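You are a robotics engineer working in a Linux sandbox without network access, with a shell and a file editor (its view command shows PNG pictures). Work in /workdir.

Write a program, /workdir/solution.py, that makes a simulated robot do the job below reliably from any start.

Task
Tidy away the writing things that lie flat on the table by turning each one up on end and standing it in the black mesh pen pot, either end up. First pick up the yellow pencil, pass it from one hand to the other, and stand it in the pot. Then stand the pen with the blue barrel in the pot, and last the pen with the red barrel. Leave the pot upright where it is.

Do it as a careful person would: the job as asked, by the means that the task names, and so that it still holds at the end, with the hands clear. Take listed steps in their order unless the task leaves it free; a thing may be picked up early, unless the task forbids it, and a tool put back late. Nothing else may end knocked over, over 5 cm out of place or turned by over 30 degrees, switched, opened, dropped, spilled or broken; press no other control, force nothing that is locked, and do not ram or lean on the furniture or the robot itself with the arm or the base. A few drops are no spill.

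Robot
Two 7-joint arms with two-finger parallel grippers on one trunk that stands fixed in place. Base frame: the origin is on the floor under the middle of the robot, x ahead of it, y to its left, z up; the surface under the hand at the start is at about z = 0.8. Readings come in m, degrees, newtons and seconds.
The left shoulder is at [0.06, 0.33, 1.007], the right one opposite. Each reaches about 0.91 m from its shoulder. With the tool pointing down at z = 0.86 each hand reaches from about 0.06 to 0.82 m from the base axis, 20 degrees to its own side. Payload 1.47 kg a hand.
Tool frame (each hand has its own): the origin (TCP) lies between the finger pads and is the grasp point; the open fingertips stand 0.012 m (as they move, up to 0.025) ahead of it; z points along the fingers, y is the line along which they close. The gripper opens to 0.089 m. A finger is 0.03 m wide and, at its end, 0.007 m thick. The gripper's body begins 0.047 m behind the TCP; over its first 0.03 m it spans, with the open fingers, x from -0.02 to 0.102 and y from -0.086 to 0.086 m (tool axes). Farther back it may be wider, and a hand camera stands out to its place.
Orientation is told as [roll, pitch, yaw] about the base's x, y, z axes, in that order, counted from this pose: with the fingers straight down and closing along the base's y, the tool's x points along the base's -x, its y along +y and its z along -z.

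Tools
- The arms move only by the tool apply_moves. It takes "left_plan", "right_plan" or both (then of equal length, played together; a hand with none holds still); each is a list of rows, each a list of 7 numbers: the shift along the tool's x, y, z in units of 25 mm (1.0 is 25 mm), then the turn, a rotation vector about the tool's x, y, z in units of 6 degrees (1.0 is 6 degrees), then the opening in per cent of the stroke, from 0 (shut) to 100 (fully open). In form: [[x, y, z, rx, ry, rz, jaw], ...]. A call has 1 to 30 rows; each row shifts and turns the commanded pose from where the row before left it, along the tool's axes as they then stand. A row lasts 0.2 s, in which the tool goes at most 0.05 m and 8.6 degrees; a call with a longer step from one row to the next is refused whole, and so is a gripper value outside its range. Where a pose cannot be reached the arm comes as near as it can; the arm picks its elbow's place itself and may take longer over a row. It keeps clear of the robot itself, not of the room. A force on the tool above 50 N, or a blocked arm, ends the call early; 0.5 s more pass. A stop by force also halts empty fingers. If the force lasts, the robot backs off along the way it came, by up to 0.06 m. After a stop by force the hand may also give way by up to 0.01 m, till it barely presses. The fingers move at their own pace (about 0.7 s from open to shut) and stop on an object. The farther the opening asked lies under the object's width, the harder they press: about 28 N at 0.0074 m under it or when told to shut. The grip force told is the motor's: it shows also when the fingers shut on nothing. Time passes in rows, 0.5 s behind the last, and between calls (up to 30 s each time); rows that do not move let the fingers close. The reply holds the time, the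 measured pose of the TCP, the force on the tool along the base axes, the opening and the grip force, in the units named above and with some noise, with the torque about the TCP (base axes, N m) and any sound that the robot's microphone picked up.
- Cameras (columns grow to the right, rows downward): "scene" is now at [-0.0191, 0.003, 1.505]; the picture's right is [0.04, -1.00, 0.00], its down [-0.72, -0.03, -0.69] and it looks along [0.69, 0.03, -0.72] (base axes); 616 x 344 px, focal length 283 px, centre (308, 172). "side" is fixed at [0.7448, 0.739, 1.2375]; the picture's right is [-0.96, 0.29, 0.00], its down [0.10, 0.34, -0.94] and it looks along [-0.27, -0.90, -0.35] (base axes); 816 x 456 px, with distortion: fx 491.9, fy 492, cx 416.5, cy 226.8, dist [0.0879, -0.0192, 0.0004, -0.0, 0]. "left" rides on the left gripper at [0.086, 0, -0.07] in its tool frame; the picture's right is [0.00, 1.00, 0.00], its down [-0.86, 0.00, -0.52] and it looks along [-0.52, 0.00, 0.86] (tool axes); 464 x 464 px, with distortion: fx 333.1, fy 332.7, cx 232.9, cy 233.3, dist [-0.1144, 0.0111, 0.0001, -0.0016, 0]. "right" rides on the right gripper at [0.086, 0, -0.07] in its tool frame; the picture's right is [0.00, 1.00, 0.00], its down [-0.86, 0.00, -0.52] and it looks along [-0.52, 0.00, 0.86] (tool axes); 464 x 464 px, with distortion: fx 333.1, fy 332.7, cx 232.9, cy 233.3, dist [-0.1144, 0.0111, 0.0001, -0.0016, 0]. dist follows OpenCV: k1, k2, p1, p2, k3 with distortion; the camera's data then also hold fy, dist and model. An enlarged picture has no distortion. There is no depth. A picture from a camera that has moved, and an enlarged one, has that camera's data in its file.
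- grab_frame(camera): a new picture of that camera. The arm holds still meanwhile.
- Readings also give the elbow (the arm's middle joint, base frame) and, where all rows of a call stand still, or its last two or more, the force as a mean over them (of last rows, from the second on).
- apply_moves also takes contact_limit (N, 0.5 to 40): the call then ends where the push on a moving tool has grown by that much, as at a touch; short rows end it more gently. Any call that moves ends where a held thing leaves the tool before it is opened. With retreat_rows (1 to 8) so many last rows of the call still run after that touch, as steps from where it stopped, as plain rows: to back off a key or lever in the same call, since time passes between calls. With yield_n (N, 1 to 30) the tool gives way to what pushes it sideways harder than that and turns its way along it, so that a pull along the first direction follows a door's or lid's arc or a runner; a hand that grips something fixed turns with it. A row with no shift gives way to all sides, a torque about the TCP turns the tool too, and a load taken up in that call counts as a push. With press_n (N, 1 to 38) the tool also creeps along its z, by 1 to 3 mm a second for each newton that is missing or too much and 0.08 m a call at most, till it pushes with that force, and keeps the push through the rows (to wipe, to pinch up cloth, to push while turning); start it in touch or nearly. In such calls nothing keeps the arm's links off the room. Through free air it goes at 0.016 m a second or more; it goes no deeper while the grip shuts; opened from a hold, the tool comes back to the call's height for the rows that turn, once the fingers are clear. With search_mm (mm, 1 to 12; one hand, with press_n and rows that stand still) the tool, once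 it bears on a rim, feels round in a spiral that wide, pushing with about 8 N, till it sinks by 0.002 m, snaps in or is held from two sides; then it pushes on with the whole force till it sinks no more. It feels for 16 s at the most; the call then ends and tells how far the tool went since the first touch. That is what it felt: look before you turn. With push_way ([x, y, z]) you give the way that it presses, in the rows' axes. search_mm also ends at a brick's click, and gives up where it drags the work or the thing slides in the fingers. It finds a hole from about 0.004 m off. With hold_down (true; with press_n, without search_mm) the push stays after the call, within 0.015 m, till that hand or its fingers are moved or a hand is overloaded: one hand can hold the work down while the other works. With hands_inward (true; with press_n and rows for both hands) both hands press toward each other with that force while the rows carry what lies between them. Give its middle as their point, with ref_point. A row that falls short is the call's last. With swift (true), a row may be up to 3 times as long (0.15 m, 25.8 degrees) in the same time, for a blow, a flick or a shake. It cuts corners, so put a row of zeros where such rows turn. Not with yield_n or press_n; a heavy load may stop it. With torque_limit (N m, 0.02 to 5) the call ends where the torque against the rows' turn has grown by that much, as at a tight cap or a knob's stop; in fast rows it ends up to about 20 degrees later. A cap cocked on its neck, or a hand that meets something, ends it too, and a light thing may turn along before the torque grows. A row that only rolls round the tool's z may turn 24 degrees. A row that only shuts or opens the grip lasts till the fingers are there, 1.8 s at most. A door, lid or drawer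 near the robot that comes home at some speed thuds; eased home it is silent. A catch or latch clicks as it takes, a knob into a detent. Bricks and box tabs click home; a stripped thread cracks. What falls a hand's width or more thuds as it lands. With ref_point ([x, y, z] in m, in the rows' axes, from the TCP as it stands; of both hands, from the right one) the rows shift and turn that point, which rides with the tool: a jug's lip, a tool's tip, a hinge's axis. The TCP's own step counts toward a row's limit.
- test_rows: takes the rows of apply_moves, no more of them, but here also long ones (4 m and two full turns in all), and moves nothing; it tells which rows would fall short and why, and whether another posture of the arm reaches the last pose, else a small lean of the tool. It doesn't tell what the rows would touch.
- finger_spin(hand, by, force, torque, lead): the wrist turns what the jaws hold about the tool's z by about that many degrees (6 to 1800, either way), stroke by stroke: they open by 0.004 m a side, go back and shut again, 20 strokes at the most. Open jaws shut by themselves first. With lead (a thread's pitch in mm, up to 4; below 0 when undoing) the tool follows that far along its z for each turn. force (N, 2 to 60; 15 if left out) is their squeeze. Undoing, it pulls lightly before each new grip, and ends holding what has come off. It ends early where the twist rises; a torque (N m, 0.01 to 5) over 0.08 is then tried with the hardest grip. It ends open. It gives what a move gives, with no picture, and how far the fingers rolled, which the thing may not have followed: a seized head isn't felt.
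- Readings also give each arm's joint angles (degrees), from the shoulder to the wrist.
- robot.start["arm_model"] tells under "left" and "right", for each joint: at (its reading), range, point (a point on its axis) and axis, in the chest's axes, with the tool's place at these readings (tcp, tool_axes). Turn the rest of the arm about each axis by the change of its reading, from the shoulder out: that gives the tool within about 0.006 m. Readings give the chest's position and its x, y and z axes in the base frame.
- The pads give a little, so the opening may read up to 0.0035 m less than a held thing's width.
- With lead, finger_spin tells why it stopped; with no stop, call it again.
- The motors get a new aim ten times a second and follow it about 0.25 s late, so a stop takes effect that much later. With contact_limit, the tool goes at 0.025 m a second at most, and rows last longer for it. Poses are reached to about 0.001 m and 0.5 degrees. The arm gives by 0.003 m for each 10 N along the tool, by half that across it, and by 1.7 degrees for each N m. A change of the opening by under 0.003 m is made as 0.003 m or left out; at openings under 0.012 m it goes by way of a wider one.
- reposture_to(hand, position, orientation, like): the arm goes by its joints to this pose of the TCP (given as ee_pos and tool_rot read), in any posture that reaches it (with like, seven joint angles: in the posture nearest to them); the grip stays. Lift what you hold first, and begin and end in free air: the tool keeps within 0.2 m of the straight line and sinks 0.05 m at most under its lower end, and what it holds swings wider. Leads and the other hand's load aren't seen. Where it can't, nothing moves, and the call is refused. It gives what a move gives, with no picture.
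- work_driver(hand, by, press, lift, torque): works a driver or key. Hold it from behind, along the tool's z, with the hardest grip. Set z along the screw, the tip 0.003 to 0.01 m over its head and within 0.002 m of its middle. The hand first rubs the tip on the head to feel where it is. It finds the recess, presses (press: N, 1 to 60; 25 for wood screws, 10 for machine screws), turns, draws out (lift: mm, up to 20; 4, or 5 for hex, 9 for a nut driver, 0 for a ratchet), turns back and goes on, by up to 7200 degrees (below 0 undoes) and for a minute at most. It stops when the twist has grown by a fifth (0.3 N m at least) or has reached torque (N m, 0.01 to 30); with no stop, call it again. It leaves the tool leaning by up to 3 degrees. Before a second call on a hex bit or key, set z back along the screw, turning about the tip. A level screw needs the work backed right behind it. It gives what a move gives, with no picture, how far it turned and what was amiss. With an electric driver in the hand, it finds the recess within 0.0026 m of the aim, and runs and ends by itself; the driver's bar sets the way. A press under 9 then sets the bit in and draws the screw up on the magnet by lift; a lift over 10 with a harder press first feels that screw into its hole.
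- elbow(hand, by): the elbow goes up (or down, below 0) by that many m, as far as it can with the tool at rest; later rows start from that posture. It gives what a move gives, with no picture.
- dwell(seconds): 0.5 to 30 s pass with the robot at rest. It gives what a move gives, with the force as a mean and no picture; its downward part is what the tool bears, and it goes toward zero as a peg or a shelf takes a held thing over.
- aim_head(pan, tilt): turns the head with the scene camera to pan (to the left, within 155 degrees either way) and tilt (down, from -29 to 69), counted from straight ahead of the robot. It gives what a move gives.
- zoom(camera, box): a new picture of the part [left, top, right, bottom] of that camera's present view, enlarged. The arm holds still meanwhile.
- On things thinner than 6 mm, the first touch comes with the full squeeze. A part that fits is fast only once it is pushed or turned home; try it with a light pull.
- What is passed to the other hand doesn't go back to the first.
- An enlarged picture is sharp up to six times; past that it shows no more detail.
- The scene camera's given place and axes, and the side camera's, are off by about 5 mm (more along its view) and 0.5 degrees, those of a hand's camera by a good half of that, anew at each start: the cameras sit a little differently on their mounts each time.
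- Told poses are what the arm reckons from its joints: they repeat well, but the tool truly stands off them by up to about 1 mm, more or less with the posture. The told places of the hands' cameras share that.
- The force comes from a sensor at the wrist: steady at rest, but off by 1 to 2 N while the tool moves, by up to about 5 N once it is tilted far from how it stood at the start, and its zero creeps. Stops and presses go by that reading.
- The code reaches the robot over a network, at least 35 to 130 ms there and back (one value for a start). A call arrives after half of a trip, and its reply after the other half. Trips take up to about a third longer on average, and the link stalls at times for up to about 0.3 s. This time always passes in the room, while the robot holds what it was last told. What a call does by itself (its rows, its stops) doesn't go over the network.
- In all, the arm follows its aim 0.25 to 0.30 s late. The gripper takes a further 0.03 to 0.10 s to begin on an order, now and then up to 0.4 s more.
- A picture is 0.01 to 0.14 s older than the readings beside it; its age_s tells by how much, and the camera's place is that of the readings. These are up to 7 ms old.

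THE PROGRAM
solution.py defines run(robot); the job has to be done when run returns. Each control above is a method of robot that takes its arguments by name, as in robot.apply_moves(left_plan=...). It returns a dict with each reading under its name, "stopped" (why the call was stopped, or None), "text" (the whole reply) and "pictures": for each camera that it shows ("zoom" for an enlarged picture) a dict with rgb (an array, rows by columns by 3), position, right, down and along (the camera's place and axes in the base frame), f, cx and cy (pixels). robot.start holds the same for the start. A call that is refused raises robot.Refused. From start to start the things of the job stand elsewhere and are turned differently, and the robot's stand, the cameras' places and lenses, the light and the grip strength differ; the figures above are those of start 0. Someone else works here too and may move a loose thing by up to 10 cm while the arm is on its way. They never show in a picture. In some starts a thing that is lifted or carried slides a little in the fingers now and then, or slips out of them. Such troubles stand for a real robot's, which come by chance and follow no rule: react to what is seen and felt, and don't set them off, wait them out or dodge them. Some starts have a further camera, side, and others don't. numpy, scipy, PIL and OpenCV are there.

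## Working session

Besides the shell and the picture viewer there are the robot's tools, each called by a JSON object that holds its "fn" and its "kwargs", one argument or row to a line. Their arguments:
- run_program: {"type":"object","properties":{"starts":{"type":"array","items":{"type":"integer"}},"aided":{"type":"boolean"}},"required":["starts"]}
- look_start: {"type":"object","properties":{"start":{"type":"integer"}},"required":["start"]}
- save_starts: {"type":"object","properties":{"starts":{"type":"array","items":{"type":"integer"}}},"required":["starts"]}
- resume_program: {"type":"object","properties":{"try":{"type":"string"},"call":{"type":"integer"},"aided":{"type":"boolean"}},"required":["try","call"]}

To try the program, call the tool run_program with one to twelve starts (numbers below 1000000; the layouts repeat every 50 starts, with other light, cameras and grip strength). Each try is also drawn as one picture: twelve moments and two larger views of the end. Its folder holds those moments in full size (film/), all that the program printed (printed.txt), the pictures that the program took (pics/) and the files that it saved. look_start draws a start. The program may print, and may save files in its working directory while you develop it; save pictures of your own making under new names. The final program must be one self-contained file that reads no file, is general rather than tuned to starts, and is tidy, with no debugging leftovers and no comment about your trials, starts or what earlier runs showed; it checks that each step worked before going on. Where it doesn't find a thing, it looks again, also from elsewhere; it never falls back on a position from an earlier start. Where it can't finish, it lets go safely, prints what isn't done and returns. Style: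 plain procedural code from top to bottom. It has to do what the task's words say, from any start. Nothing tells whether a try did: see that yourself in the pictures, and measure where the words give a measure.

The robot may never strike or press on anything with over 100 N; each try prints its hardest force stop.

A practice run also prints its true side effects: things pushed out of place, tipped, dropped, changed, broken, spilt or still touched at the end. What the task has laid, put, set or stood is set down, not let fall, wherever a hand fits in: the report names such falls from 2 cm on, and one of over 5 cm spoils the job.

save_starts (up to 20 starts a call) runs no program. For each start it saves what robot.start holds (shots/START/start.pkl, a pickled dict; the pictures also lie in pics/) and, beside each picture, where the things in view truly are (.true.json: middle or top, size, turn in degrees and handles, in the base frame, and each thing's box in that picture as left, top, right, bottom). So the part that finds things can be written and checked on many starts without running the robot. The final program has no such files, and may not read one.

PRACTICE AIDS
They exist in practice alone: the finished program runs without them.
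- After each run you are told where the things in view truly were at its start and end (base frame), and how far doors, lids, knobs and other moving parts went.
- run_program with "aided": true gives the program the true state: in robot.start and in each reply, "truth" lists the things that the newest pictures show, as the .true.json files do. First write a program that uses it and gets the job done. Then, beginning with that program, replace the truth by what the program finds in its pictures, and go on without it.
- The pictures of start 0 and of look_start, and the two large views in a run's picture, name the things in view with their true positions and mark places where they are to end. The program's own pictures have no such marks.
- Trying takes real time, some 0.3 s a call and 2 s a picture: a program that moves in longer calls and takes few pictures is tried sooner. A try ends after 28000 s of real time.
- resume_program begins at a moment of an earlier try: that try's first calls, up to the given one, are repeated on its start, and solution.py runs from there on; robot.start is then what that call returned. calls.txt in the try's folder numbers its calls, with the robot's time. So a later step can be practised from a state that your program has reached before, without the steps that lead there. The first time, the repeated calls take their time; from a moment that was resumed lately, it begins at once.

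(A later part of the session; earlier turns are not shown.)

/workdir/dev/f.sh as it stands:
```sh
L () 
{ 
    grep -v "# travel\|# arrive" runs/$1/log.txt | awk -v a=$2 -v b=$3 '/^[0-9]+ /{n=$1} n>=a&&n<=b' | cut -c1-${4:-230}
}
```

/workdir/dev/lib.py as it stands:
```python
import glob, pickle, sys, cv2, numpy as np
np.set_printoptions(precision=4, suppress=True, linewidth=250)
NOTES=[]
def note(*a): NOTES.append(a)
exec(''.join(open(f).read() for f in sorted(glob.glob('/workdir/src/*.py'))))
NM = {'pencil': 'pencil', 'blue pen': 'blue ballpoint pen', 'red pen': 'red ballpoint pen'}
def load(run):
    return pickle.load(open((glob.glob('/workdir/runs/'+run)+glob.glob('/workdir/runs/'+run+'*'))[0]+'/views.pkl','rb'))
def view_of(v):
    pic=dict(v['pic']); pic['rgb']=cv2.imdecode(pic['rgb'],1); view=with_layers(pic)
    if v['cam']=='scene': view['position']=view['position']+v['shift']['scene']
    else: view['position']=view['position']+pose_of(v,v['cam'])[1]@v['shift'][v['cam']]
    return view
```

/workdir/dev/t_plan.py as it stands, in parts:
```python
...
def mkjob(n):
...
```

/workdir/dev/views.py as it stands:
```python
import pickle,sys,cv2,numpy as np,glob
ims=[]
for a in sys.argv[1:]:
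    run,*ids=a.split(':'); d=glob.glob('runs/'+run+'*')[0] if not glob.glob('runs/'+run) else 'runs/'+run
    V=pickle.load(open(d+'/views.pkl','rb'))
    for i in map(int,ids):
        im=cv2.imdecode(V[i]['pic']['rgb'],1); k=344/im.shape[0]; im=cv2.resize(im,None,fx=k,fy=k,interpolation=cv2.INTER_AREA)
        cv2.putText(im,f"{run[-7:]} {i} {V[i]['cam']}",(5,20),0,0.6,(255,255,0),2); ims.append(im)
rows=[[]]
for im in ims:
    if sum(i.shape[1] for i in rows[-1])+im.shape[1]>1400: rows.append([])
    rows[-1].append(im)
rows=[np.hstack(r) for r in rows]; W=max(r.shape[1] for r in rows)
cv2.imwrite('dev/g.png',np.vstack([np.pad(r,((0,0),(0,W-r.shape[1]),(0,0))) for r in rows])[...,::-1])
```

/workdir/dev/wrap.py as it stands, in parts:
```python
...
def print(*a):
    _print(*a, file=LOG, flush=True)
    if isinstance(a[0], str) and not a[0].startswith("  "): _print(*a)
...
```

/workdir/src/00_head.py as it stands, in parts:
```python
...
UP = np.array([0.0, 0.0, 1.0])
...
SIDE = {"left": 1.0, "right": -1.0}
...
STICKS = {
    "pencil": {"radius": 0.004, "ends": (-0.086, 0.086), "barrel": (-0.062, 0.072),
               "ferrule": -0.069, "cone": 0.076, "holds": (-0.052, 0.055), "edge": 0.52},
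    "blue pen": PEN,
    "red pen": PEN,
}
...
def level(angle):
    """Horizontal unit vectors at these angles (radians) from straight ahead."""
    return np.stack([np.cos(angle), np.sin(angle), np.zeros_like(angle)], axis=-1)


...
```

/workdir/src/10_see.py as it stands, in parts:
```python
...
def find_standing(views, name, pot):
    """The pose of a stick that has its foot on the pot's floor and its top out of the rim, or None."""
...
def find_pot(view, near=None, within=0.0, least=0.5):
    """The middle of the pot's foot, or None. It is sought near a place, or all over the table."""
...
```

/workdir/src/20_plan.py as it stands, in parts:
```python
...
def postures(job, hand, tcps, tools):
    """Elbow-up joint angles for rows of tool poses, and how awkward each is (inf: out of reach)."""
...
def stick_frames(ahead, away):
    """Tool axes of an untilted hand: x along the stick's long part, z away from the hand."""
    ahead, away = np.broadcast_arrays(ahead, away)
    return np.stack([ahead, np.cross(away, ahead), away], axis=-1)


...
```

{"fn": "run_program", "kwargs": {
  "starts": [10,11,12,13,15,16,17,18,19,21],
  "aided": true
}}

```text
start 10: the program ran to its end; ended at 265 s after 136 calls; force stops 0; side effects: none; picture: runs/012_start10/film.png
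truly, at the start (base frame, m): pencil middle [0.553, 0.259, 0.804], turned 58.0 degrees; pen pot middle [0.7, 0.035, 0.849], turned 109.0 degrees; blue ballpoint pen middle [0.632, -0.102, 0.805], turned -120.0 degrees; red ballpoint pen middle [0.483, -0.153, 0.805], turned 131.0 degrees; red pen button middle [0.53, -0.204, 0.805], slid to -0.0 (shut 0.0, open 0.005); teal clipboard latch middle [0.776, -0.048, 1.063], turned to -0.0 degrees (shut 0.0, open 30.0)
truly, at the end (base frame, m): pencil middle [0.714, 0.029, 0.875], turned 160.0 degrees; pen pot middle [0.7, 0.035, 0.849], turned 109.0 degrees; blue ballpoint pen middle [0.712, 0.06, 0.878], turned 61.0 degrees; red ballpoint pen middle [0.69, 0.035, 0.859], turned -76.0 degrees; visit form middle [0.445, -0.442, 0.8], its own corners [[0.309, -0.329, 0.8], [0.302, -0.545, 0.801], [0.581, -0.555, 0.8], [0.588, -0.339, 0.8]], 100% lying open; lab request pad middle [0.504, 0.615, 0.805], turned -84.0 degrees; lined note sheet middle [0.44, -0.702, 0.8], its own corners [[0.295, -0.602, 0.801], [0.306, -0.817, 0.8], [0.585, -0.803, 0.8], [0.574, -0.587, 0.8]], 100% lying open
truly, parts that move: red pen button slides from 0 (shut) to 5 (open) mm: -0 at the start, -0 to -0 on the way, -0 at the end; teal clipboard latch turns from 0 (shut) to 30 (open) degrees: -0 at the start, -0 to -0 on the way, -0 at the end; teal clipboard clip turns from 0 (shut) to 50 (open) degrees: -0 at the start, -0 to -0 on the way, -0 at the end; teal clipboard lid turns from 0 (shut) to 110 (open) degrees: 91.1 at the start, 91 to 91.1 on the way, 91 at the end; blue pen button slides from 0 (shut) to 5 (open) mm: -0 at the start, -0 to 0.2 on the way, -0 at the end; black pen button slides from 0 (shut) to 5 (open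) mm: -0 at the start, -0 to -0 on the way, -0 at the end; teal clipboard pen flap turns from 0 (shut) to 91 (open) degrees: -0 at the start, -0 to -0 on the way, -0 at the end; left top drawer slides from 0 (shut) to 420 (open) mm: 0 at the start, 0 to 0 on the way, 0 at the end
All three stand in the pot.

start 11: the program ran to its end; ended at 230 s after 116 calls; force stops 0; side effects: none; picture: runs/012_start11/film.png
truly, at the start (base frame, m): pencil middle [0.732, 0.386, 0.804], turned 142.0 degrees; pen pot middle [0.772, 0.073, 0.849], turned -129.0 degrees; blue ballpoint pen middle [0.766, -0.133, 0.805], turned 23.0 degrees; red ballpoint pen middle [0.699, -0.041, 0.805], turned 158.0 degrees
truly, at the end (base frame, m): pencil middle [0.781, 0.045, 0.887], turned 103.0 degrees; pen pot middle [0.772, 0.073, 0.849], turned -129.0 degrees; blue ballpoint pen middle [0.791, 0.07, 0.865], turned 168.0 degrees; red ballpoint pen middle [0.758, 0.1, 0.878], turned 116.0 degrees; visit form middle [0.545, -0.392, 0.8], its own corners [[0.409, -0.279, 0.8], [0.402, -0.495, 0.801], [0.681, -0.505, 0.8], [0.688, -0.289, 0.8]], 100% lying open; lined note sheet middle [0.54, -0.652, 0.8], its own corners [[0.395, -0.552, 0.801], [0.406, -0.767, 0.8], [0.685, -0.753, 0.8], [0.674, -0.537, 0.8]], 100% lying open
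truly, parts that move: teal clipboard clip turns from 0 (shut) to 50 (open) degrees: -0 at the start, -0 to -0 on the way, -0 at the end; teal clipboard lid turns from 0 (shut) to 110 (open) degrees: 91.1 at the start, 91.1 to 91.1 on the way, 91.1 at the end; teal clipboard latch turns from 0 (shut) to 30 (open) degrees: -0 at the start, -0 to -0 on the way, -0 at the end; red pen button slides from 0 (shut) to 5 (open) mm: -0 at the start, -0 to -0 on the way, -0 at the end; blue pen button slides from 0 (shut) to 5 (open) mm: -0 at the start, -0 to -0 on the way, -0 at the end; black pen button slides from 0 (shut) to 5 (open) mm: -0 at the start, -0 to -0 on the way, -0 at the end; left top drawer slides from 0 (shut) to 420 (open) mm: 0 at the start, 0 to 0 on the way, 0 at the end; ink pad lid turns from 0 (shut) to 115 (open) degrees: -0 at the start, -0 to -0 on the way, -0 at the end
The pencil slipped out of the left hand.
All three stand in the pot.

start 12: the program ran to its end; ended at 227 s after 113 calls; force stops 0; side effects: none; picture: runs/012_start12/film.png
truly, at the start (base frame, m): pencil middle [0.742, 0.214, 0.804], turned 124.0 degrees; pen pot middle [0.612, 0.04, 0.849], turned -45.0 degrees; blue ballpoint pen middle [0.528, -0.106, 0.805], turned 149.0 degrees; red ballpoint pen middle [0.517, 0.023, 0.805], turned 73.0 degrees; lab request pad middle [0.504, 0.665, 0.805], turned -84.0 degrees; screen cloth middle [0.442, 0.84, 0.801], its own corners [[0.362, 0.915, 0.801], [0.369, 0.77, 0.801], [0.514, 0.77, 0.801], [0.507, 0.914, 0.801]], 100% lying open
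truly, at the end (base frame, m): pencil middle [0.628, 0.04, 0.875], turned -165.0 degrees; pen pot middle [0.612, 0.039, 0.849], turned -44.0 degrees; blue ballpoint pen middle [0.626, 0.012, 0.869], turned 72.0 degrees; red ballpoint pen middle [0.606, 0.039, 0.858], turned 69.0 degrees; visit form middle [0.495, -0.392, 0.8], its own corners [[0.359, -0.279, 0.8], [0.352, -0.495, 0.801], [0.631, -0.505, 0.8], [0.638, -0.289, 0.8]], 100% lying open; lined note sheet middle [0.49, -0.652, 0.8], its own corners [[0.345, -0.552, 0.801], [0.356, -0.767, 0.8], [0.635, -0.753, 0.8], [0.624, -0.537, 0.8]], 100% lying open; lab request pad middle [0.504, 0.665, 0.805], turned -84.0 degrees
truly, parts that move: teal clipboard latch turns from 0 (shut) to 30 (open) degrees: -0 at the start, -0 to -0 on the way, -0 at the end; teal clipboard lid turns from 0 (shut) to 110 (open) degrees: 91.1 at the start, 91.1 to 91.1 on the way, 91.1 at the end; blue pen button slides from 0 (shut) to 5 (open) mm: -0 at the start, -0 to -0 on the way, -0 at the end; red pen button slides from 0 (shut) to 5 (open) mm: -0 at the start, -0 to -0 on the way, -0 at the end; teal clipboard clip turns from 0 (shut) to 50 (open) degrees: -0 at the start, -0 to -0 on the way, -0 at the end; black pen button slides from 0 (shut) to 5 (open) mm: -0 at the start, -0 to -0 on the way, -0 at the end; teal clipboard pen flap turns from 0 (shut) to 91 (open) degrees: -0 at the start, -0 to -0 on the way, -0 at the end
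The pencil slipped out of the left hand.
The pencil slipped out of the right hand.
All three stand in the pot.

start 13: the program ran to its end; ended at 244 s after 107 calls; force stops 0; side effects: none; picture: runs/012_start13/film.png
truly, at the start (base frame, m): pencil middle [0.6, 0.386, 0.804], turned -60.0 degrees; pen pot middle [0.795, 0.088, 0.849], turned -33.0 degrees; blue ballpoint pen middle [0.627, -0.134, 0.805], turned -176.0 degrees; red ballpoint pen middle [0.603, 0.045, 0.805], turned 124.0 degrees; screen cloth middle [0.492, 0.84, 0.801], its own corners [[0.412, 0.915, 0.801], [0.419, 0.77, 0.801], [0.564, 0.77, 0.801], [0.557, 0.914, 0.801]], 100% lying open; red pen button middle [0.642, -0.013, 0.805], slid to -0.0 (shut 0.0, open 0.005)
truly, at the end (base frame, m): pencil middle [0.809, 0.06, 0.888], turned -65.0 degrees; pen pot middle [0.795, 0.088, 0.849], turned -33.0 degrees; blue ballpoint pen middle [0.82, 0.104, 0.878], turned 34.0 degrees; red ballpoint pen middle [0.529, 0.052, 0.805], turned 120.0 degrees; visit form middle [0.545, -0.392, 0.8], its own corners [[0.409, -0.279, 0.8], [0.402, -0.495, 0.801], [0.681, -0.505, 0.8], [0.688, -0.289, 0.8]], 100% lying open; lined note sheet middle [0.54, -0.652, 0.8], its own corners [[0.395, -0.552, 0.801], [0.406, -0.767, 0.8], [0.685, -0.753, 0.8], [0.674, -0.537, 0.8]], 100% lying open
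truly, parts that move: red pen button slides from 0 (shut) to 5 (open) mm: -0 at the start, -0 to -0 on the way, -0 at the end; teal clipboard latch turns from 0 (shut) to 30 (open) degrees: -0 at the start, -0 to -0 on the way, -0 at the end; teal clipboard lid turns from 0 (shut) to 110 (open) degrees: 91.1 at the start, 91.1 to 91.1 on the way, 91.1 at the end; teal clipboard clip turns from 0 (shut) to 50 (open) degrees: -0 at the start, -0 to -0 on the way, -0 at the end; blue pen button slides from 0 (shut) to 5 (open) mm: -0 at the start, -0 to -0 on the way, -0 at the end; black pen button slides from 0 (shut) to 5 (open) mm: -0 at the start, -0 to -0 on the way, -0 at the end; teal clipboard pen flap turns from 0 (shut) to 91 (open) degrees: -0 at the start, -0 to -0 on the way, -0 at the end; left top drawer slides from 0 (shut) to 420 (open) mm: 0 at the start, 0 to 0 on the way, 0 at the end
All three stand in the pot.

start 15: the program ran to its end; ended at 484 s after 225 calls; force stops 0; side effects: none; picture: runs/012_start15/film.png
truly, at the start (base frame, m): pencil middle [0.719, 0.264, 0.804], turned -87.0 degrees; pen pot middle [0.774, 0.061, 0.849], turned 117.0 degrees; blue ballpoint pen middle [0.804, -0.171, 0.805], turned -150.0 degrees; red ballpoint pen middle [0.606, -0.105, 0.805], turned -44.0 degrees
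truly, at the end (base frame, m): pencil middle [0.784, 0.033, 0.888], turned -74.0 degrees; pen pot middle [0.774, 0.061, 0.849], turned 117.0 degrees; blue ballpoint pen middle [0.479, -0.147, 0.805], turned 120.0 degrees; red ballpoint pen middle [0.606, -0.105, 0.805], turned -44.0 degrees; visit form middle [0.545, -0.492, 0.8], its own corners [[0.409, -0.379, 0.8], [0.402, -0.595, 0.801], [0.681, -0.605, 0.8], [0.688, -0.389, 0.8]], 100% lying open; screen cloth middle [0.492, 0.74, 0.801], its own corners [[0.412, 0.815, 0.801], [0.419, 0.67, 0.801], [0.564, 0.67, 0.801], [0.557, 0.814, 0.801]], 100% lying open; lab request pad middle [0.657, 0.565, 0.805], turned -84.0 degrees
truly, parts that move: teal clipboard clip turns from 0 (shut) to 50 (open) degrees: -0 at the start, -0 to -0 on the way, -0 at the end; teal clipboard lid turns from 0 (shut) to 110 (open) degrees: 91.1 at the start, 91.1 to 91.1 on the way, 91.1 at the end; teal clipboard latch turns from 0 (shut) to 30 (open) degrees: -0 at the start, -0 to -0 on the way, -0 at the end; red pen button slides from 0 (shut) to 5 (open) mm: -0 at the start, -0 to -0 on the way, -0 at the end; left top drawer slides from 0 (shut) to 420 (open) mm: 0 at the start, 0 to 0 on the way, 0 at the end; ink pad lid turns from 0 (shut) to 115 (open) degrees: -0 at the start, -0 to -0 on the way, -0 at the end; black pen button slides from 0 (shut) to 5 (open) mm: -0 at the start, -0 to -0 on the way, -0 at the end; teal clipboard pen flap turns from 0 (shut) to 91 (open) degrees: -0 at the start, -0 to -0 on the way, -0 at the end
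Cannot go on: the blue pen would not go into the pot.
Not in the pot: blue pen, red pen

start 16: the program ran to its end; ended at 213 s after 105 calls; force stops 0; side effects: none; picture: runs/012_start16/film.png
truly, at the start (base frame, m): pencil middle [0.642, 0.156, 0.804], turned -153.0 degrees; pen pot middle [0.66, 0.05, 0.849], turned 11.0 degrees; blue ballpoint pen middle [0.561, -0.198, 0.805], turned 97.0 degrees; red ballpoint pen middle [0.374, -0.086, 0.805], turned 66.0 degrees; red pen button middle [0.346, -0.15, 0.805], slid to -0.0 (shut 0.0, open 0.005); teal clipboard latch middle [0.776, -0.098, 1.063], turned to -0.0 degrees (shut 0.0, open 30.0)
truly, at the end (base frame, m): pencil middle [0.675, 0.049, 0.875], turned 180.0 degrees; pen pot middle [0.66, 0.05, 0.849], turned 11.0 degrees; blue ballpoint pen middle [0.67, 0.078, 0.878], turned 98.0 degrees; red ballpoint pen middle [0.662, 0.019, 0.875], turned -21.0 degrees; visit form middle [0.445, -0.492, 0.8], its own corners [[0.309, -0.379, 0.8], [0.302, -0.595, 0.801], [0.581, -0.605, 0.8], [0.588, -0.389, 0.8]], 100% lying open; lab request pad middle [0.519, 0.565, 0.805], turned -84.0 degrees; screen cloth middle [0.392, 0.74, 0.801], its own corners [[0.312, 0.815, 0.801], [0.319, 0.67, 0.801], [0.464, 0.67, 0.801], [0.457, 0.814, 0.801]], 100% lying open; lined note sheet middle [0.44, -0.752, 0.8], its own corners [[0.295, -0.652, 0.801], [0.306, -0.867, 0.8], [0.585, -0.853, 0.8], [0.574, -0.637, 0.8]], 100% lying open
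truly, parts that move: red pen button slides from 0 (shut) to 5 (open) mm: -0 at the start, -0 to -0 on the way, -0 at the end; teal clipboard latch turns from 0 (shut) to 30 (open) degrees: -0 at the start, -0 to -0 on the way, -0 at the end; teal clipboard clip turns from 0 (shut) to 50 (open) degrees: -0 at the start, -0 to -0 on the way, -0 at the end; teal clipboard lid turns from 0 (shut) to 110 (open) degrees: 91.1 at the start, 91.1 to 91.1 on the way, 91.1 at the end; blue pen button slides from 0 (shut) to 5 (open) mm: -0 at the start, -0 to -0 on the way, -0 at the end; teal clipboard pen flap turns from 0 (shut) to 91 (open) degrees: -0 at the start, -0 to -0 on the way, -0 at the end
All three stand in the pot.

start 17: the program ran to its end; ended at 221 s after 104 calls; force stops 0; side effects: none; picture: runs/012_start17/film.png
truly, at the start (base frame, m): pencil middle [0.571, 0.361, 0.804], turned -37.0 degrees; pen pot middle [0.734, 0.09, 0.849], turned 40.0 degrees; blue ballpoint pen middle [0.672, -0.034, 0.805], turned -164.0 degrees; red ballpoint pen middle [0.498, -0.042, 0.805], turned 130.0 degrees; red pen button middle [0.544, -0.094, 0.805], slid to -0.0 (shut 0.0, open 0.005)
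truly, at the end (base frame, m): pencil middle [0.762, 0.076, 0.889], turned -27.0 degrees; pen pot middle [0.734, 0.09, 0.849], turned 40.0 degrees; blue ballpoint pen middle [0.756, 0.096, 0.874], turned 4.0 degrees; red ballpoint pen middle [0.528, 0.051, 0.805], turned 120.0 degrees; visit form middle [0.495, -0.392, 0.8], its own corners [[0.359, -0.279, 0.8], [0.352, -0.495, 0.801], [0.631, -0.505, 0.8], [0.638, -0.289, 0.8]], 100% lying open; lined note sheet middle [0.49, -0.652, 0.8], its own corners [[0.345, -0.552, 0.801], [0.356, -0.767, 0.8], [0.635, -0.753, 0.8], [0.624, -0.537, 0.8]], 100% lying open; lab request pad middle [0.604, 0.665, 0.805], turned -84.0 degrees
truly, parts that move: red pen button slides from 0 (shut) to 5 (open) mm: -0 at the start, -0 to -0 on the way, -0 at the end; teal clipboard clip turns from 0 (shut) to 50 (open) degrees: -0 at the start, -0 to -0 on the way, -0 at the end; teal clipboard lid turns from 0 (shut) to 110 (open) degrees: 91.1 at the start, 91.1 to 91.1 on the way, 91.1 at the end; teal clipboard latch turns from 0 (shut) to 30 (open) degrees: -0 at the start, -0 to -0 on the way, -0 at the end; black pen button slides from 0 (shut) to 5 (open) mm: -0 at the start, -0 to -0 on the way, -0 at the end; blue pen button slides from 0 (shut) to 5 (open) mm: -0 at the start, -0 to -0 on the way, -0 at the end; left top drawer slides from 0 (shut) to 420 (open) mm: 0 at the start, 0 to 0 on the way, 0 at the end; teal clipboard pen flap turns from 0 (shut) to 91 (open) degrees: -0 at the start, -0 to -0 on the way, -0 at the end
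All three stand in the pot.

start 18: the program ran to its end; ended at 250 s after 119 calls; force stops 0; side effects: none; picture: runs/012_start18/film.png
truly, at the start (base frame, m): pencil middle [0.807, 0.253, 0.804], turned 6.0 degrees; pen pot middle [0.601, -0.005, 0.849], turned 113.0 degrees; blue ballpoint pen middle [0.621, -0.179, 0.805], turned 144.0 degrees; red ballpoint pen middle [0.458, -0.071, 0.805], turned -162.0 degrees; lab request pad middle [0.522, 0.615, 0.805], turned -84.0 degrees; screen cloth middle [0.442, 0.79, 0.801], its own corners [[0.362, 0.865, 0.801], [0.369, 0.72, 0.801], [0.514, 0.72, 0.801], [0.507, 0.864, 0.801]], 100% lying open
truly, at the end (base frame, m): pencil middle [0.631, -0.007, 0.888], turned 13.0 degrees; pen pot middle [0.601, -0.005, 0.849], turned 113.0 degrees; blue ballpoint pen middle [0.59, 0.008, 0.871], turned 110.0 degrees; red ballpoint pen middle [0.598, -0.016, 0.869], turned -121.0 degrees; visit form middle [0.495, -0.442, 0.8], its own corners [[0.359, -0.329, 0.8], [0.352, -0.545, 0.801], [0.631, -0.555, 0.8], [0.638, -0.339, 0.8]], 100% lying open; lab request pad middle [0.522, 0.615, 0.805], turned -84.0 degrees; lined note sheet middle [0.49, -0.702, 0.8], its own corners [[0.345, -0.602, 0.801], [0.356, -0.817, 0.8], [0.635, -0.803, 0.8], [0.624, -0.587, 0.8]], 100% lying open
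truly, parts that move: teal clipboard latch turns from 0 (shut) to 30 (open) degrees: -0 at the start, -0 to -0 on the way, -0 at the end; teal clipboard lid turns from 0 (shut) to 110 (open) degrees: 91.1 at the start, 91.1 to 91.1 on the way, 91.1 at the end; red pen button slides from 0 (shut) to 5 (open) mm: -0 at the start, -0 to -0 on the way, -0 at the end; blue pen button slides from 0 (shut) to 5 (open) mm: -0 at the start, -0 to -0 on the way, -0 at the end; teal clipboard clip turns from 0 (shut) to 50 (open) degrees: -0 at the start, -0 to -0 on the way, -0 at the end; black pen button slides from 0 (shut) to 5 (open) mm: -0 at the start, -0 to -0 on the way, -0 at the end; teal clipboard pen flap turns from 0 (shut) to 91 (open) degrees: -0 at the start, -0 to -0 on the way, -0 at the end; left top drawer slides from 0 (shut) to 420 (open) mm: 0 at the start, 0 to 0 on the way, 0 at the end
All three stand in the pot.

start 19: the program ran to its end; ended at 220 s after 104 calls; force stops 0; side effects: none; picture: runs/012_start19/film.png
truly, at the start (base frame, m): pencil middle [0.679, 0.241, 0.804], turned 125.0 degrees; pen pot middle [0.76, 0.063, 0.849], turned -122.0 degrees; blue ballpoint pen middle [0.728, -0.073, 0.805], turned 130.0 degrees; red ballpoint pen middle [0.529, 0.041, 0.805], turned 137.0 degrees; red pen button middle [0.581, -0.005, 0.805], slid to -0.0 (shut 0.0, open 0.005)
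truly, at the end (base frame, m): pencil middle [0.77, 0.052, 0.875], turned 143.0 degrees; pen pot middle [0.76, 0.063, 0.849], turned -122.0 degrees; blue ballpoint pen middle [0.784, 0.079, 0.878], turned 35.0 degrees; red ballpoint pen middle [0.526, 0.052, 0.805], turned 120.0 degrees; visit form middle [0.495, -0.392, 0.8], its own corners [[0.359, -0.279, 0.8], [0.352, -0.495, 0.801], [0.631, -0.505, 0.8], [0.638, -0.289, 0.8]], 100% lying open; lined note sheet middle [0.49, -0.652, 0.8], its own corners [[0.345, -0.552, 0.801], [0.356, -0.767, 0.8], [0.635, -0.753, 0.8], [0.624, -0.537, 0.8]], 100% lying open; lab request pad middle [0.563, 0.665, 0.805], turned -84.0 degrees
truly, parts that move: red pen button slides from 0 (shut) to 5 (open) mm: -0 at the start, -0 to -0 on the way, -0 at the end; teal clipboard clip turns from 0 (shut) to 50 (open) degrees: -0 at the start, -0 to -0 on the way, -0 at the end; teal clipboard lid turns from 0 (shut) to 110 (open) degrees: 91.1 at the start, 91 to 91.1 on the way, 91 at the end; teal clipboard latch turns from 0 (shut) to 30 (open) degrees: -0 at the start, -0 to -0 on the way, -0 at the end; blue pen button slides from 0 (shut) to 5 (open) mm: -0 at the start, -0 to -0 on the way, -0 at the end; black pen button slides from 0 (shut) to 5 (open) mm: -0 at the start, -0 to -0 on the way, -0 at the end; teal clipboard pen flap turns from 0 (shut) to 91 (open) degrees: -0 at the start, -0 to -0 on the way, -0 at the end
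All three stand in the pot.

start 21: the program ran to its end; ended at 478 s after 221 calls; force stops 0; side effects: none; picture: runs/012_start21/film.png
truly, at the start (base frame, m): pencil middle [0.634, 0.161, 0.804], turned -34.0 degrees; pen pot middle [0.714, 0.022, 0.849], turned -104.0 degrees; blue ballpoint pen middle [0.539, -0.117, 0.805], turned 61.0 degrees; red ballpoint pen middle [0.436, -0.026, 0.805], turned 112.0 degrees; red pen button middle [0.463, -0.09, 0.805], slid to -0.0 (shut 0.0, open 0.005); blue pen button middle [0.507, -0.179, 0.805], slid to -0.0 (shut 0.0, open 0.005); visit form middle [0.495, -0.392, 0.8], its own corners [[0.359, -0.279, 0.8], [0.352, -0.495, 0.801], [0.631, -0.505, 0.8], [0.638, -0.289, 0.8]], 100% lying open
truly, at the end (base frame, m): pencil middle [0.743, 0.022, 0.888], turned -1.0 degrees; pen pot middle [0.714, 0.022, 0.849], turned -104.0 degrees; blue ballpoint pen middle [0.727, 0.049, 0.878], turned 45.0 degrees; red ballpoint pen middle [0.687, 0.006, 0.875], turned -129.0 degrees; lab request pad middle [0.475, 0.629, 0.805], turned -84.0 degrees; visit form middle [0.495, -0.388, 0.8], its own corners [[0.36, -0.274, 0.8], [0.35, -0.49, 0.801], [0.629, -0.502, 0.801], [0.638, -0.287, 0.8]], 100% lying open; lined note sheet middle [0.49, -0.652, 0.8], its own corners [[0.345, -0.552, 0.801], [0.356, -0.767, 0.8], [0.635, -0.753, 0.8], [0.624, -0.537, 0.8]], 100% lying open
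truly, parts that move: red pen button slides from 0 (shut) to 5 (open) mm: -0 at the start, -0 to -0 on the way, -0 at the end; blue pen button slides from 0 (shut) to 5 (open) mm: -0 at the start, -0 to -0 on the way, -0 at the end; teal clipboard latch turns from 0 (shut) to 30 (open) degrees: -0 at the start, -0 to -0 on the way, -0 at the end; teal clipboard lid turns from 0 (shut) to 110 (open) degrees: 91.1 at the start, 91.1 to 91.1 on the way, 91.1 at the end; teal clipboard clip turns from 0 (shut) to 50 (open) degrees: -0 at the start, -0 to -0 on the way, -0 at the end; black pen button slides from 0 (shut) to 5 (open) mm: -0 at the start, -0 to -0 on the way, -0 at the end; teal clipboard pen flap turns from 0 (shut) to 91 (open) degrees: -0 at the start, -0 to -0 on the way, -0 at the end; right top drawer slides from 0 (shut) to 420 (open) mm: 0 at the start, 0 to 0 on the way, 0 at the end
All three stand in the pot.
```

```bash
cd /workdir && python3 dev/brief.py 012 | sed 's/stand_in_pot>bring_over_pot>travel/bop/g' | cut -c1-900; . dev/f.sh; L 012_start17 88 104 170
```

```text
012_start10 P:gripL1 P:gripL0 HOLDERR4 pass1 HOLDERR4 st3 st2 rel6 MISS(0.0019,0.3001,133) B:gripR3 MISS(0.0006,0.2956,124.5) B:gripR2 st6 MISS(0.0009,0.2103,64.47) st5 rel12 R:gripR3 MISS(0.0003,0.271,77.42) R:gripR3 MISS(0.0022,0.4694,125.3) R:gripR3 MISS(0.0019,0.3152,119.3) R:gripR2 st10 st9 st9 rel10 |All three stand in the pot.
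012_start11 P:gripL1 P:gripL1 pass1 STOP27:pass_over>travel:the held thing left the tool |The pencil slipped out of the left hand. P:gripL1 P:gripL1 pass1 st2 st1 rel6 B:gripR3 B:gripR2 st7 st6 rel10 R:gripR2 R:gripR1 st7 st6 rel20 |All three stand in the pot.
012_start12 P:gripL1 P:gripL0 pass1 STOP28:pass_over>travel:the held thing left the tool |The pencil slipped out of the left hand. P:gripL0 P:gripL0 pass1 st2 st1 STOP56:stand_in_pot:the held thing left the tool |The pencil slipped out of the right hand. B:gripR1 B:gripR0 st5 HOLDERR5 st5 STOP78:stand_in_pot:TOUCH rel4 R:gripL1 R:gripL0 HOLDERR4 st7 MISS(0.0015,0.248,74.29) HOLDERR7 st6 rel9 MISS(0.0008,0.1991,67.57) |All three stand in the pot.
012_start13 P:gripL2 P:gripL1 pass1 st3 st2 rel6 B:gripL2 MISS(0.001,0.1414,63.27) MISS(0.0011,0.1317,75.64) B:gripL1 st5 MISS(0.0016,0.3435,79.45) st5 rel14 MISS(0.0007,0.4359,69.85) R:gripR1 MISS(0.0008,0.114,153.7) R:gripR0 st7 MISS(0.0587,1.159,123.1) st5 MISS(0.0586,1.089,123.4) MISS(0.0005,0.2236,136.3) LAY MISS(0.0028,2.755,144.5) MISS(0.0035,0.4123,83.07) |All three stand in the pot.
012_start15 P:gripL1 P:gripL0 pass2 MISS(0.0009,0.2663,63.35) st2 st1 rel6 MISS(0.0028,0.245,65.57) B:gripR4 MISS(0.0021,0.2609,129.3) B:gripR3 SLID(-17,-0) st6 MISS(0.0674,0.3162,131.4) st5 MISS(0.0715,0.4609,131.6) MISS(0.0029,0.5463,108.7) LAY MISS(0.0301,8.714,129.4) B:gripR1 MISS(0.0009,0.1349,104.9) B:gripR0 st6 MISS(0.0965,0.4107,128.2) st6 MISS(0.0943,0.289,128.1) MISS(0.0015,0.1414,114.5) LAY MISS(0.0012,0,135.1) B:gripR2 MISS(0.0007,0.0436,104.1) B:gripR1 st7 MISS(0.1176,7.323,120.3) st6 MISS(0.1061,11.87,120.5) MISS(0.0003,0.2828,114) LAY MISS(0.0012,0.1414,134.2) B:gripR2 MISS(0.0015,0.3466,103) B:gripR1 st7 MISS(0.1179,7.139,120.4) st6 MISS(0.1089,10.02,120.3) MISS(0.0024,0.4703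,115.1) LAY MISS(0.0021,0.3162,135) B:gripR2 MISS(0.0006,0.1974,104.7) B:gripR1 st7 MISS(0.1164,6.572,120.6) st6 MISS(0.109,11.78,120.6) MISS(0.002,0.3352,115.8) LAY MISS(0.0005,0.2827,134.3) B:gripR2
012_start16 P:gripL2 P:gripL1 pass1 st1 st0 rel5 B:gripL1 MISS(0.0012,0.3316,138.9) B:gripL0 st5 st4 rel14 R:gripL1 R:gripL0 st7 st6 rel11 |All three stand in the pot.
012_start17 P:gripL0 P:gripL0 pass1 st2 st1 rel5 B:gripL2 MISS(0.0016,0.2,137.6) B:gripL1 st5 st4 rel13 R:gripR1 MISS(0.0009,0.2578,132.6) R:gripR0 st7 MISS(0.0646,6.799,117.5) st5 MISS(0.1078,0.5821,117.3) MISS(0.0005,0.3696,134.5) LAY MISS(0.0274,5.683,125.6) MISS(0.0002,0.2236,82.47) |All three stand in the pot.
012_start18 P:gripL2 P:gripL1 MOVED:pencil[0. P:gripL1 P:gripL1 pass2 SLID(-10,0) HOLDERR7 HOLDERR8 st1 HOLDERR10 st0 STOP54:stand_in_pot:TOUCH rel4 B:gripR2 MISS(0.0002,0.2627,90.42) B:gripR1 st6 st5 rel14 R:gripL1 MISS(0.0012,0.1895,130.7) R:gripL0 st8 MISS(0.0008,0.4931,80.41) st7 MISS(0.0009,0.2816,74.59) st7 rel15 MISS(0.0003,0.4126,97.28) MISS(0.0019,0.4243,142.4) |All three stand in the pot.
012_start19 P:gripL1 P:gripL0 pass1 st3 st2 rel8 B:gripL6 B:gripL5 st6 st5 rel14 R:gripR1 MISS(0.0013,0.0971,149.6) R:gripR0 st6 MISS(0.0352,0.6091,121.1) HOLDERR5 st6 MISS(0.035,0.601,121.2) MISS(0.0006,0.2517,135.2) LAY MISS(0.0012,0.2,127.5) MISS(0.002,0.4243,87.67) |All three stand in the pot.
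012_start21 P:gripL3 P:gripL2 pass3 MISS(0.001,0.2236,104.8) st2 MISS(0.0277,6.919,131.5) st1 MISS(0.065,0.5,132.8) MISS(0.0018,0.1254,128.2) LAY MISS(0.02,8.181,120.7) P:gripR1 MISS(0.0011,0.2749,125.2) P:gripR0 MISS(0.0007,0.1787,123.2) P:gripR0 st1 MISS(0.2623,122.8,251.8) st1 MISS(0.273,132.4,234.1) MISS(0.0006,0.1847,122.8) LAY MISS(0.0226,8.162,121.3) P:gripR1 MISS(0.001,0.1637,127.7) P:gripR0 st2 MISS(0.0665,5.631,124.6) st1 MISS(0.0623,9.659,124.8) MISS(0.0015,0.1118,137.1) LAY MISS(0.0175,8.043,120.8) P:gripR1 MISS(0.0013,0.1284,136.2) P:gripR0 st1 MISS(0.081,0.0615,125.3) st1 MISS(0.0817,0.6375,124.9) MISS(0.0011,0.1803,137.1) LAY MISS(0.2733,99.1,121.1) P:gripR0 MISS(0.0634,47.83,142.1) P:gripR1 MISS(0.0004,0.2733,110.1) P:gripR0 MISS(0.0011,0.3224,108.8) P:gripR0 st1 st0 rel4 MISS(0.0014,0.2235,62.5) B:gripL2 MISS(0.0026,0.2828,127.6) B:gripL1 st6 st5 rel15 R:gripR1 MISS(0.00
88 zoom right view 30 stand_in_pot>bring_over_pot
  # held red pen full 0.8352 ends [0 -0.0015] swing 0 slide -0.0015 skew -0.015 misfit 0.0006 
  # hold right tilt 45.0 mid [22.8 -0.7 55.8] elev -0.3 TRUE mid [24.5 -0.4 57.7] tilt 0 z [0.86, 0.87]
  # stand 6.913 (-15 240 2 9 0.0158) 
89 183.2 r 30 stand_in_pot>bring_over_pot>travel [0.6664, 0.0545, 1.1005] w 0.0123 F [-1.4, 1.4, -0.7] q [175, -58, -89, 77, -107, 89, -88] inhand [24 -0 58]  
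90 184.1 r 1 stand_in_pot>bring_over_pot>travel [0.6667, 0.0544, 1.1013] w 0.0123 F [-1.5, 1.5, -1.0] q [175, -58, -89, 77, -107, 89, -88] inhand [24 -1 58]  
91 zoom right view 31 stand_in_pot>bring_over_pot
  # held red pen full 1 ends [0.0075 0.001] swing 0 slide 0.001 skew 0.025 misfit 0.0016 
  # hold right tilt 45.0 mid [23.5 1.2 56.5] elev -78.4 TRUE mid [24.4 -1.2 58.1] tilt 93 z [0.98, 1.111]
  # stand 5.098 (-15 240 2 9 0.0158) 
92 188.9 r 23 stand_in_pot>bring_over_pot>travel [0.6011, 0.0647, 1.0998] w 0.0123 F [-1.3, 1.5, -0.8] q [175, -52, -89, 83, -99, 95, -88] inhand [23 -1 58]  
93 195.9 r 30 lay_down>travel [0.5576, 0.0006, 0.9065] w 0.0123 F [-0.9, 0.1, -0.5] q [150, -96, -76, 86, -57, 83, -63] inhand [24 0 58]  
94 196.9 r 2 lay_down>travel [0.5576, 0.0006, 0.8781] w 0.0123 F [-0.7, 0.0, -0.2] q [149, -98, -79, 87, -58, 81, -65] inhand [24 0 58]  
95 199.3 r 9 lay_down>feel_down [0.5568, 0.001, 0.8425] w 0.0123 F [-0.5, 0.1, -0.6] q [148, -98, -83, 88, -58, 78, -68] inhand [25 -1 58]  
96 201.4 r 7 lay_down>feel_down [0.5571, 0.0, 0.8309] w 0.0123 F [-0.5, 0.3, -0.6] q [148, -99, -84, 87, -58, 77, -68] inhand [24 0 58]  
97 203.1 r 10 lay_down>feel_down [0.5568, 0.0001, 0.8286] w 0.0123 F [-0.5, 0.2, 0.2] q [148, -99, -84, 88, -58, 77, -68] inhand [25 0 58] stopped in row 6 (right hand): 
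  # touch [-0.0004 -0.0003 0.0003] 
98 204.5 r 3 lay_down>set_fingers [0.5568, 0.0002, 0.8286] w 0.0299 F [-0.8, 0.2, -0.7] q [148, -99, -84, 88, -58, 77, -68]   
99 205.8 r 3 lay_down>shift [0.5571, -0.0003, 0.8889] w 0.0299 F [-0.6, 0.1, -0.9] q [149, -94, -80, 87, -54, 80, -65]   
100 212.4 r 30 look_into_pot>close_view>travel [0.6739, 0.0417, 1.1795] w 0.0889 F [-1.6, 1.5, -0.3] q [175, -52, -93, 52, -65, 79, 8]   
101 214.1 r 5 look_into_pot>close_view>travel [0.6815, 0.0399, 1.0725] w 0.0889 F [-1.7, 1.7, -0.2] q [163, -58, -92, 74, -71, 66, 16]   
102 zoom right view 32 look_into_pot>close_view
103 zoom scene view 33 put_away>look_into_pot
  # pot [0.7331 0.0903] 0.8906 err [-0.9 0.3]
  # standing pencil [0.0132 -0.0075 0.029 -0.0145] 0.7385 {'centre': [0.762, 0.076, 0.889], 'yaw': -27.0, 'tilt': 82}
  # standing pencil [0.0293 -0.0085 0.0325 -0.015] 0.6426 {'centre': [0.762, 0.076, 0.889], 'yaw': -27.0, 'tilt': 82}
  # standing blue pen [-0.0045 0.003 0.0325 0.0052] 0.728 {'centre': [0.756, 0.096, 0.874], 'yaw': 4.0, 'tilt': 69}
  # standing blue pen [0.0347 0.0095 -0.005 -0.0003] 0.6413 {'centre': [0.756, 0.096, 0.874], 'yaw': 4.0, 'tilt': 69}
  # standing red pen [0.027 -0.0112 0.0128 -0.0143] 0.2551 {'centre': [0.528, 0.051, 0.805], 'yaw': 120.0, 'tilt': 0}
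  # standing red pen [0.028 -0.007 0.0188 -0.0152] 0.3345 {'centre': [0.528, 0.051, 0.805], 'yaw': 120.0, 'tilt': 0}
104 220.9 r 23 park>travel [0.3798, -0.4999, 1.1499] w 0.0889 F [0.0, -0.1, -0.2] q [69, -56, -48, 102, -42, 115, 61]   
All three stand in the pot.
```

```bash
cd /workdir && python3 - <<'EOF'
import sys; sys.path.insert(0,'dev')
from t_plan import *
job=mkjob(0)
print(job['arms']['right']['range']); print(np.array(job['arms']['right']['point']), job['arms']['right']['tcp'])
for h in SIDE:
  for home in ([0.38,0.5,1.15],[0.45,0.58,1.12],[0.48,0.56,1.12],[0.5,0.55,1.13],[0.52,0.3,1.1]):
    tools = stick_frames(level(np.radians(np.array([0.,180]))), -UP)
    j,s=postures(job,h,np.tile(np.array(home)*[1,SIDE[h],1],(2,1)),tools); print(h,home,j.round(0).tolist(),s)
P=np.array([[*pickle.load(open(f'shots/{n}/start.pkl','rb'))[h+'_ee_pos']] for n in range(40) for h in SIDE]); print(np.abs(P).min(0),np.abs(P).max(0))
EOF
. dev/f.sh; grep "park>travel" runs/012_start17/log.txt | sed -E 's/ w 0.*q/ q/' | cut -c1-140; grep -n "# held\|# hold\|inhand" runs/012_start18/log.txt | sed -E 's/ w 0.*inhand/ inhand/; s/\[[-0-9., ]+\] inhand/inhand/' | cut -c1-130 | head -18;  grep -n "# held\|# hold\|inhand" runs/012_start15/log.txt | sed -E 's/ w 0.*inhand/ inhand/; s/\[[-0-9., ]+\] inhand/inhand/' | cut -c1-130 | sed -n 17,30p
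```

```text
[[-175.0, 175.0], [-116.0, 118.0], [-175.0, 175.0], [-3.0, 181.0], [-175.0, 175.0], [-95.0, 178.0], [-175.0, 175.0]]
[[ 0.06   -0.33    0.    ]
 [ 0.06   -0.33    0.    ]
 [ 0.0045 -0.4059  0.2775]
 [ 0.0441 -0.3755  0.2937]
 [ 0.3161 -0.1608  0.351 ]
 [ 0.3161 -0.1608  0.351 ]
 [ 0.3747 -0.1127  0.2539]] [0.3747, -0.1128, 0.1041]
left [0.38, 0.5, 1.15] [[-13.0, -21.0, -11.0, 107.0, -4.0, 93.0, -24.0], [-13.0, -21.0, -11.0, 107.0, -4.0, 93.0, 156.0]] [0.     1.7773]
left [0.45, 0.58, 1.12] [[-18.0, -2.0, -15.0, 94.0, -1.0, 88.0, -32.0], [-18.0, -2.0, -15.0, 94.0, -1.0, 88.0, 148.0]] [0.   0.42]
left [0.48, 0.56, 1.12] [[-14.0, 1.0, -15.0, 90.0, 0.0, 88.0, -29.0], [-14.0, 1.0, -15.0, 90.0, 0.0, 88.0, 151.0]] [0.     0.8503]
left [0.5, 0.55, 1.13] [[-12.0, 4.0, -15.0, 85.0, 1.0, 91.0, -27.0], [-12.0, 4.0, -15.0, 85.0, 1.0, 91.0, 153.0]] [0.     1.0962]
left [0.52, 0.3, 1.1] [[19.0, -3.0, -15.0, 99.0, -1.0, 85.0, 4.0], [19.0, -3.0, -15.0, 99.0, -1.0, 85.0, -176.0]] [0.     8.8022]
right [0.38, 0.5, 1.15] [[-13.0, -20.0, -11.0, 107.0, -4.0, 93.0, -24.0], [-13.0, -20.0, -11.0, 107.0, -4.0, 93.0, 156.0]] [0.     1.7719]
right [0.45, 0.58, 1.12] [[-18.0, -2.0, -15.0, 94.0, -1.0, 88.0, -32.0], [-18.0, -2.0, -15.0, 94.0, -1.0, 88.0, 148.0]] [0.     0.4173]
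right [0.48, 0.56, 1.12] [[-14.0, 1.0, -15.0, 90.0, 0.0, 88.0, -29.0], [-14.0, 1.0, -15.0, 90.0, 0.0, 88.0, 151.0]] [0.     0.8463]
right [0.5, 0.55, 1.13] [[-12.0, 5.0, -15.0, 85.0, 1.0, 91.0, -27.0], [-12.0, 5.0, -15.0, 85.0, 1.0, 91.0, 153.0]] [0.     1.0916]
right [0.52, 0.3, 1.1] [[19.0, -3.0, -15.0, 98.0, -1.0, 85.0, 4.0], [19.0, -3.0, -15.0, 98.0, -1.0, 85.0, -176.0]] [0.    8.819]
[0.3033 0.0475 1.0895] [0.4588 0.6615 1.2175]
4 4.7 l 12 survey>park>travel [0.3796, 0.5009, 1.1503] q [38, -33, -44, 105, -23, 99, -125]   
7 9.0 r 16 survey>park>travel [0.3799, -0.5004, 1.1498] q [26, -28, -38, 106, -17, 96, -130]   
35 56.9 l 15 pass_over>park>travel [0.3794, 0.5012, 1.148] q [18, -26, -34, 107, -14, 95, -104]   
50 96.4 r 23 pick_up>park>travel [0.3792, -0.4997, 1.1486] q [109, 25, -149, 107, 13, 95, -56]   
77 159.6 l 19 pick_up>park>travel [0.3807, 0.5, 1.15] q [-23, -20, -4, 107, -1, 93, -42]   
104 220.9 r 23 park>travel [0.3798, -0.4999, 1.1499] q [69, -56, -48, 102, -42, 115, 61]   
68:  # held pencil full 0.9878 ends [0.0005 0] swing 0 slide 0 skew 0.025 misfit 0.0002 
69:37 63.9 l 5 pick_up>shift inhand [34 2 44]  
71:  # held pencil full 1 ends [0.0005 0] swing 0 slide 0 skew 0.025 misfit 0.0002 
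72:  # hold left tilt 25.0 mid [33.8 1.2 43.3] elev 0.0 TRUE mid [34.3 1.6 43.6] tilt 46 z [0.858, 0.869]
75:39 72.5 l 30 pass_over>travel inhand [34 2 45]  
76:40 73.3 l 1 pass_over>travel inhand [35 2 44]  
82:  # held pencil full 0.997 ends [0 -0.012] swing -10 slide 0 skew 0.025 misfit 0.0002 
83:  # hold left tilt 35.0 mid [29.5 1.2 50.8] elev -10.0 TRUE mid [35 2.1 44.2] tilt 45 z [0.873, 0.884]
93:  # held pencil full 0.9456 ends [0.0035 0.0175] swing 0 slide 0.0035 skew 0 misfit 0.0058 
94:  # hold right tilt 45.1 mid [29.1 0 52.7] elev -10.0 TRUE mid [37.1 0.4 48.6] tilt 45 z [0.873, 0.884]
97:50 97.6 r 27 stand_in_pot>bring_over_pot>travel inhand [38 -0 49]  
101:  # held pencil full 0.7279 ends [0.001 0.001] swing 0 slide 0.001 skew -0.03 misfit 0.0001 
102:  # hold right tilt 45.1 mid [28.4 1.5 52] elev 77.3 TRUE mid [38.1 -0.3 49.4] tilt 88 z [0.915, 1.087]
104:52 99.3 r 2 stand_in_pot inhand [38 -1 49]  
105:53 104.0 r 20 stand_in_pot inhand [38 -0 49]  
106:54 107.7 r 15 stand_in_pot inhand [37 0 50] stopped in row 15 (right hand): TOUCH 
139:  # held blue pen full 0.7885 ends [0.0005 0.0005] swing 0 slide 0.0005 skew 0.01 misfit 0 
140:73 143.9 r 5 pick_up>shift inhand [21 1 44]  
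130:  # held blue pen full 0.9047 ends [-0.0005 -0.001] swing 0 slide -0.0005 skew 0.02 misfit 0.0002 
131:67 124.6 r 5 pick_up>shift inhand [14 -1 53]  
133:  # held blue pen full 0.8937 ends [0.0165 -0.001] swing -17 slide -0.0005 skew -0.01 misfit 0.0002 
134:  # hold right tilt 52.0 mid [13.7 0.4 53.3] elev 17.0 TRUE mid [13.8 -0.6 52.6] tilt 16 z [0.832, 0.878]
137:69 132.1 r 30 stand_in_pot>bring_over_pot>travel inhand [14 -0 52]  
138:70 135.7 r 18 stand_in_pot>bring_over_pot>travel inhand [14 2 52]  
141:  # held blue pen full 0.9851 ends [0 -0.0005] swing 0 slide 0 skew 0.025 misfit 0.0002 
142:  # hold right tilt 52.0 mid [13.7 -1 53.3] elev 86.6 TRUE mid [14.2 1.9 53.6] tilt 93 z [0.926, 1.056]
145:72 143.1 r 30 stand_in_pot>bring_over_pot>travel inhand [14 2 52]  
146:73 143.9 r 3 stand_in_pot>bring_over_pot>travel inhand [14 2 52]  
149:74 151.2 r 30 lay_down>travel inhand [14 -0 53]  
150:75 156.2 r 22 lay_down>travel inhand [13 2 53]  
152:76 158.4 r 8 lay_down>feel_down inhand [13 1 54]  
153:77 160.4 r 7 lay_down>feel_down inhand [13 1 53]  
```

```bash
cd /workdir && cat > dev/t_stand.py <<'EOF'
import sys; sys.path.insert(0,'dev')
from lib import *
from multiprocessing import Pool
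def one(d):
    V=load(d[5:]); out=[]
    for i,v in enumerate(V):
        if v['who'][-2]=='look_into_pot' and v['cam']=='scene':
            views=[view_of(V[i-1]),view_of(v)]; pot=np.array([*v['truth']['pen pot']['centre'][:2],.8]); pot=find_pot(views[0],pot,0.01,0)
            for name in STICKS:
                t=v['truth'].get(NM[name])
                inside=t is not None and np.linalg.norm((t['centre']-pot)[:2])<0.04 and t['centre'][2]>0.84
                NOTES.clear(); p=find_standing(views,name,pot)
                out.append((name,inside,round(float(max(n[3] for n in NOTES)),2),d[5:],i,round(1000*float(np.linalg.norm(p[0]-t['centre']))) if inside and p else None))
    return out
if __name__=='__main__':
    R=sum(Pool(2).map(one,[d for p in sys.argv[1:] for d in sorted(glob.glob('runs/'+p+'*'))]),[])
    for name in STICKS:
        T=sorted([r[2:] for r in R if r[0]==name and r[1]]); F=sorted([r[2:5] for r in R if r[0]==name and not r[1]])
        print(name,'true',len(T),T[:5],'med',T[len(T)//2][0],'\n   errs',sorted(t[3] or 0 for t in T)[::-1][:12],'\n   false',len(F),F[-4:])
EOF
OMP_NUM_THREADS=1 python3 dev/t_stand.py 01
```

```text
multiprocessing.pool.RemoteTraceback: 
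"""
Traceback (most recent call last):
  File "/workdir/dev/t_stand.py", line 11, in one
    inside=t is not None and np.linalg.norm((t['centre']-pot)[:2])<0.04 and t['centre'][2]>0.84
                                             ~~~~~~~~~~~^~~~
TypeError: unsupported operand type(s) for -: 'list' and 'NoneType'
"""

The above exception was the direct cause of the following exception:

Traceback (most recent call last):
  File "/workdir/dev/t_stand.py", line 16, in <module>
    R=sum(Pool(2).map(one,[d for p in sys.argv[1:] for d in sorted(glob.glob('runs/'+p+'*'))]),[])
          ~~~~~~~~~~~^^^^^^^^^^^^^^^^^^^^^^^^^^^^^^^^^^^^^^^^^^^^^^^^^^^^^^^^^^^^^^^^^^^^^^^^^
TypeError: unsupported operand type(s) for -: 'list' and 'NoneType'
```

```bash
cd /workdir && sed -i 's/; pot=find_pot(views\[0\],pot,0.01,0)//' dev/t_stand.py && OMP_NUM_THREADS=1 python3 dev/t_stand.py 01; sed -n 78,81p runs/012_start18/log.txt | cut -c1-100; python3 dev/views.py 012_start18:14:15:16 012_start17:32; python3 -c "
import sys; sys.path.insert(0,'dev')
from lib import *
v=load('012_start18')[14]; w=view_of(v); print(w['rgb'].shape,w['f'])"
```

```text
pencil true 62 [(0.29, '010_start9', 74, 26), (0.34, '012_start10', 31, 7), (0.35, '012_start10', 17, 7), (0.45, '010_start9', 88, 2), (0.48, '010_start9', 96, 4)] med 0.73 
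   errs [26, 20, 14, 12, 10, 9, 8, 8, 7, 7, 6, 6] 
   false 11 [(0.0, '012_start21', 16), (0.0, '012_start21', 24), (0.0, '012_start21', 31), (0.0, '012_start21', 38)]
blue pen true 36 [(0.34, '012_start10', 31, 15), (0.49, '012_start10', 54, 3), (0.56, '012_start12', 29, 3), (0.58, '011_start14', 41, 4), (0.6, '012_start12', 37, 3)] med 0.72 
   errs [20, 20, 15, 12, 5, 5, 4, 4, 4, 4, 4, 4] 
   false 37 [(0.02, '010_start9', 58), (0.03, '010_start9', 17), (0.03, '010_start9', 65), (0.11, '011_start30', 18)]
red pen true 15 [(0.53, '011_start30', 37, 2), (0.55, '011_start27', 41, 5), (0.57, '010_start9', 96, 10), (0.62, '011_start14', 41, 8), (0.62, '012_start21', 67, 7)] med 0.7 
   errs [10, 8, 7, 7, 6, 5, 5, 4, 4, 4, 3, 3] 
   false 58 [(0.38, '012_start21', 48), (0.39, '011_start30', 18), (0.4, '011_start14', 19), (0.4, '011_start30', 28)]
  # travel right [0.479 -0.1041 0.938] [24.86 -1.307 -12.55 132.2 57.92 53.91 -114.7] (0.9953 (0.8 1
41 77.7 r 18 pass_over>travel [0.4791, -0.1038, 0.938] w 0.032 F [-3.1, -0.8, -1.7] q [60, -2, -48, 
  # arrive 0.0004 0.2717 35.54 
42 zoom left view 14 put_away>pass_over
(464, 464, 3) 289.0
```

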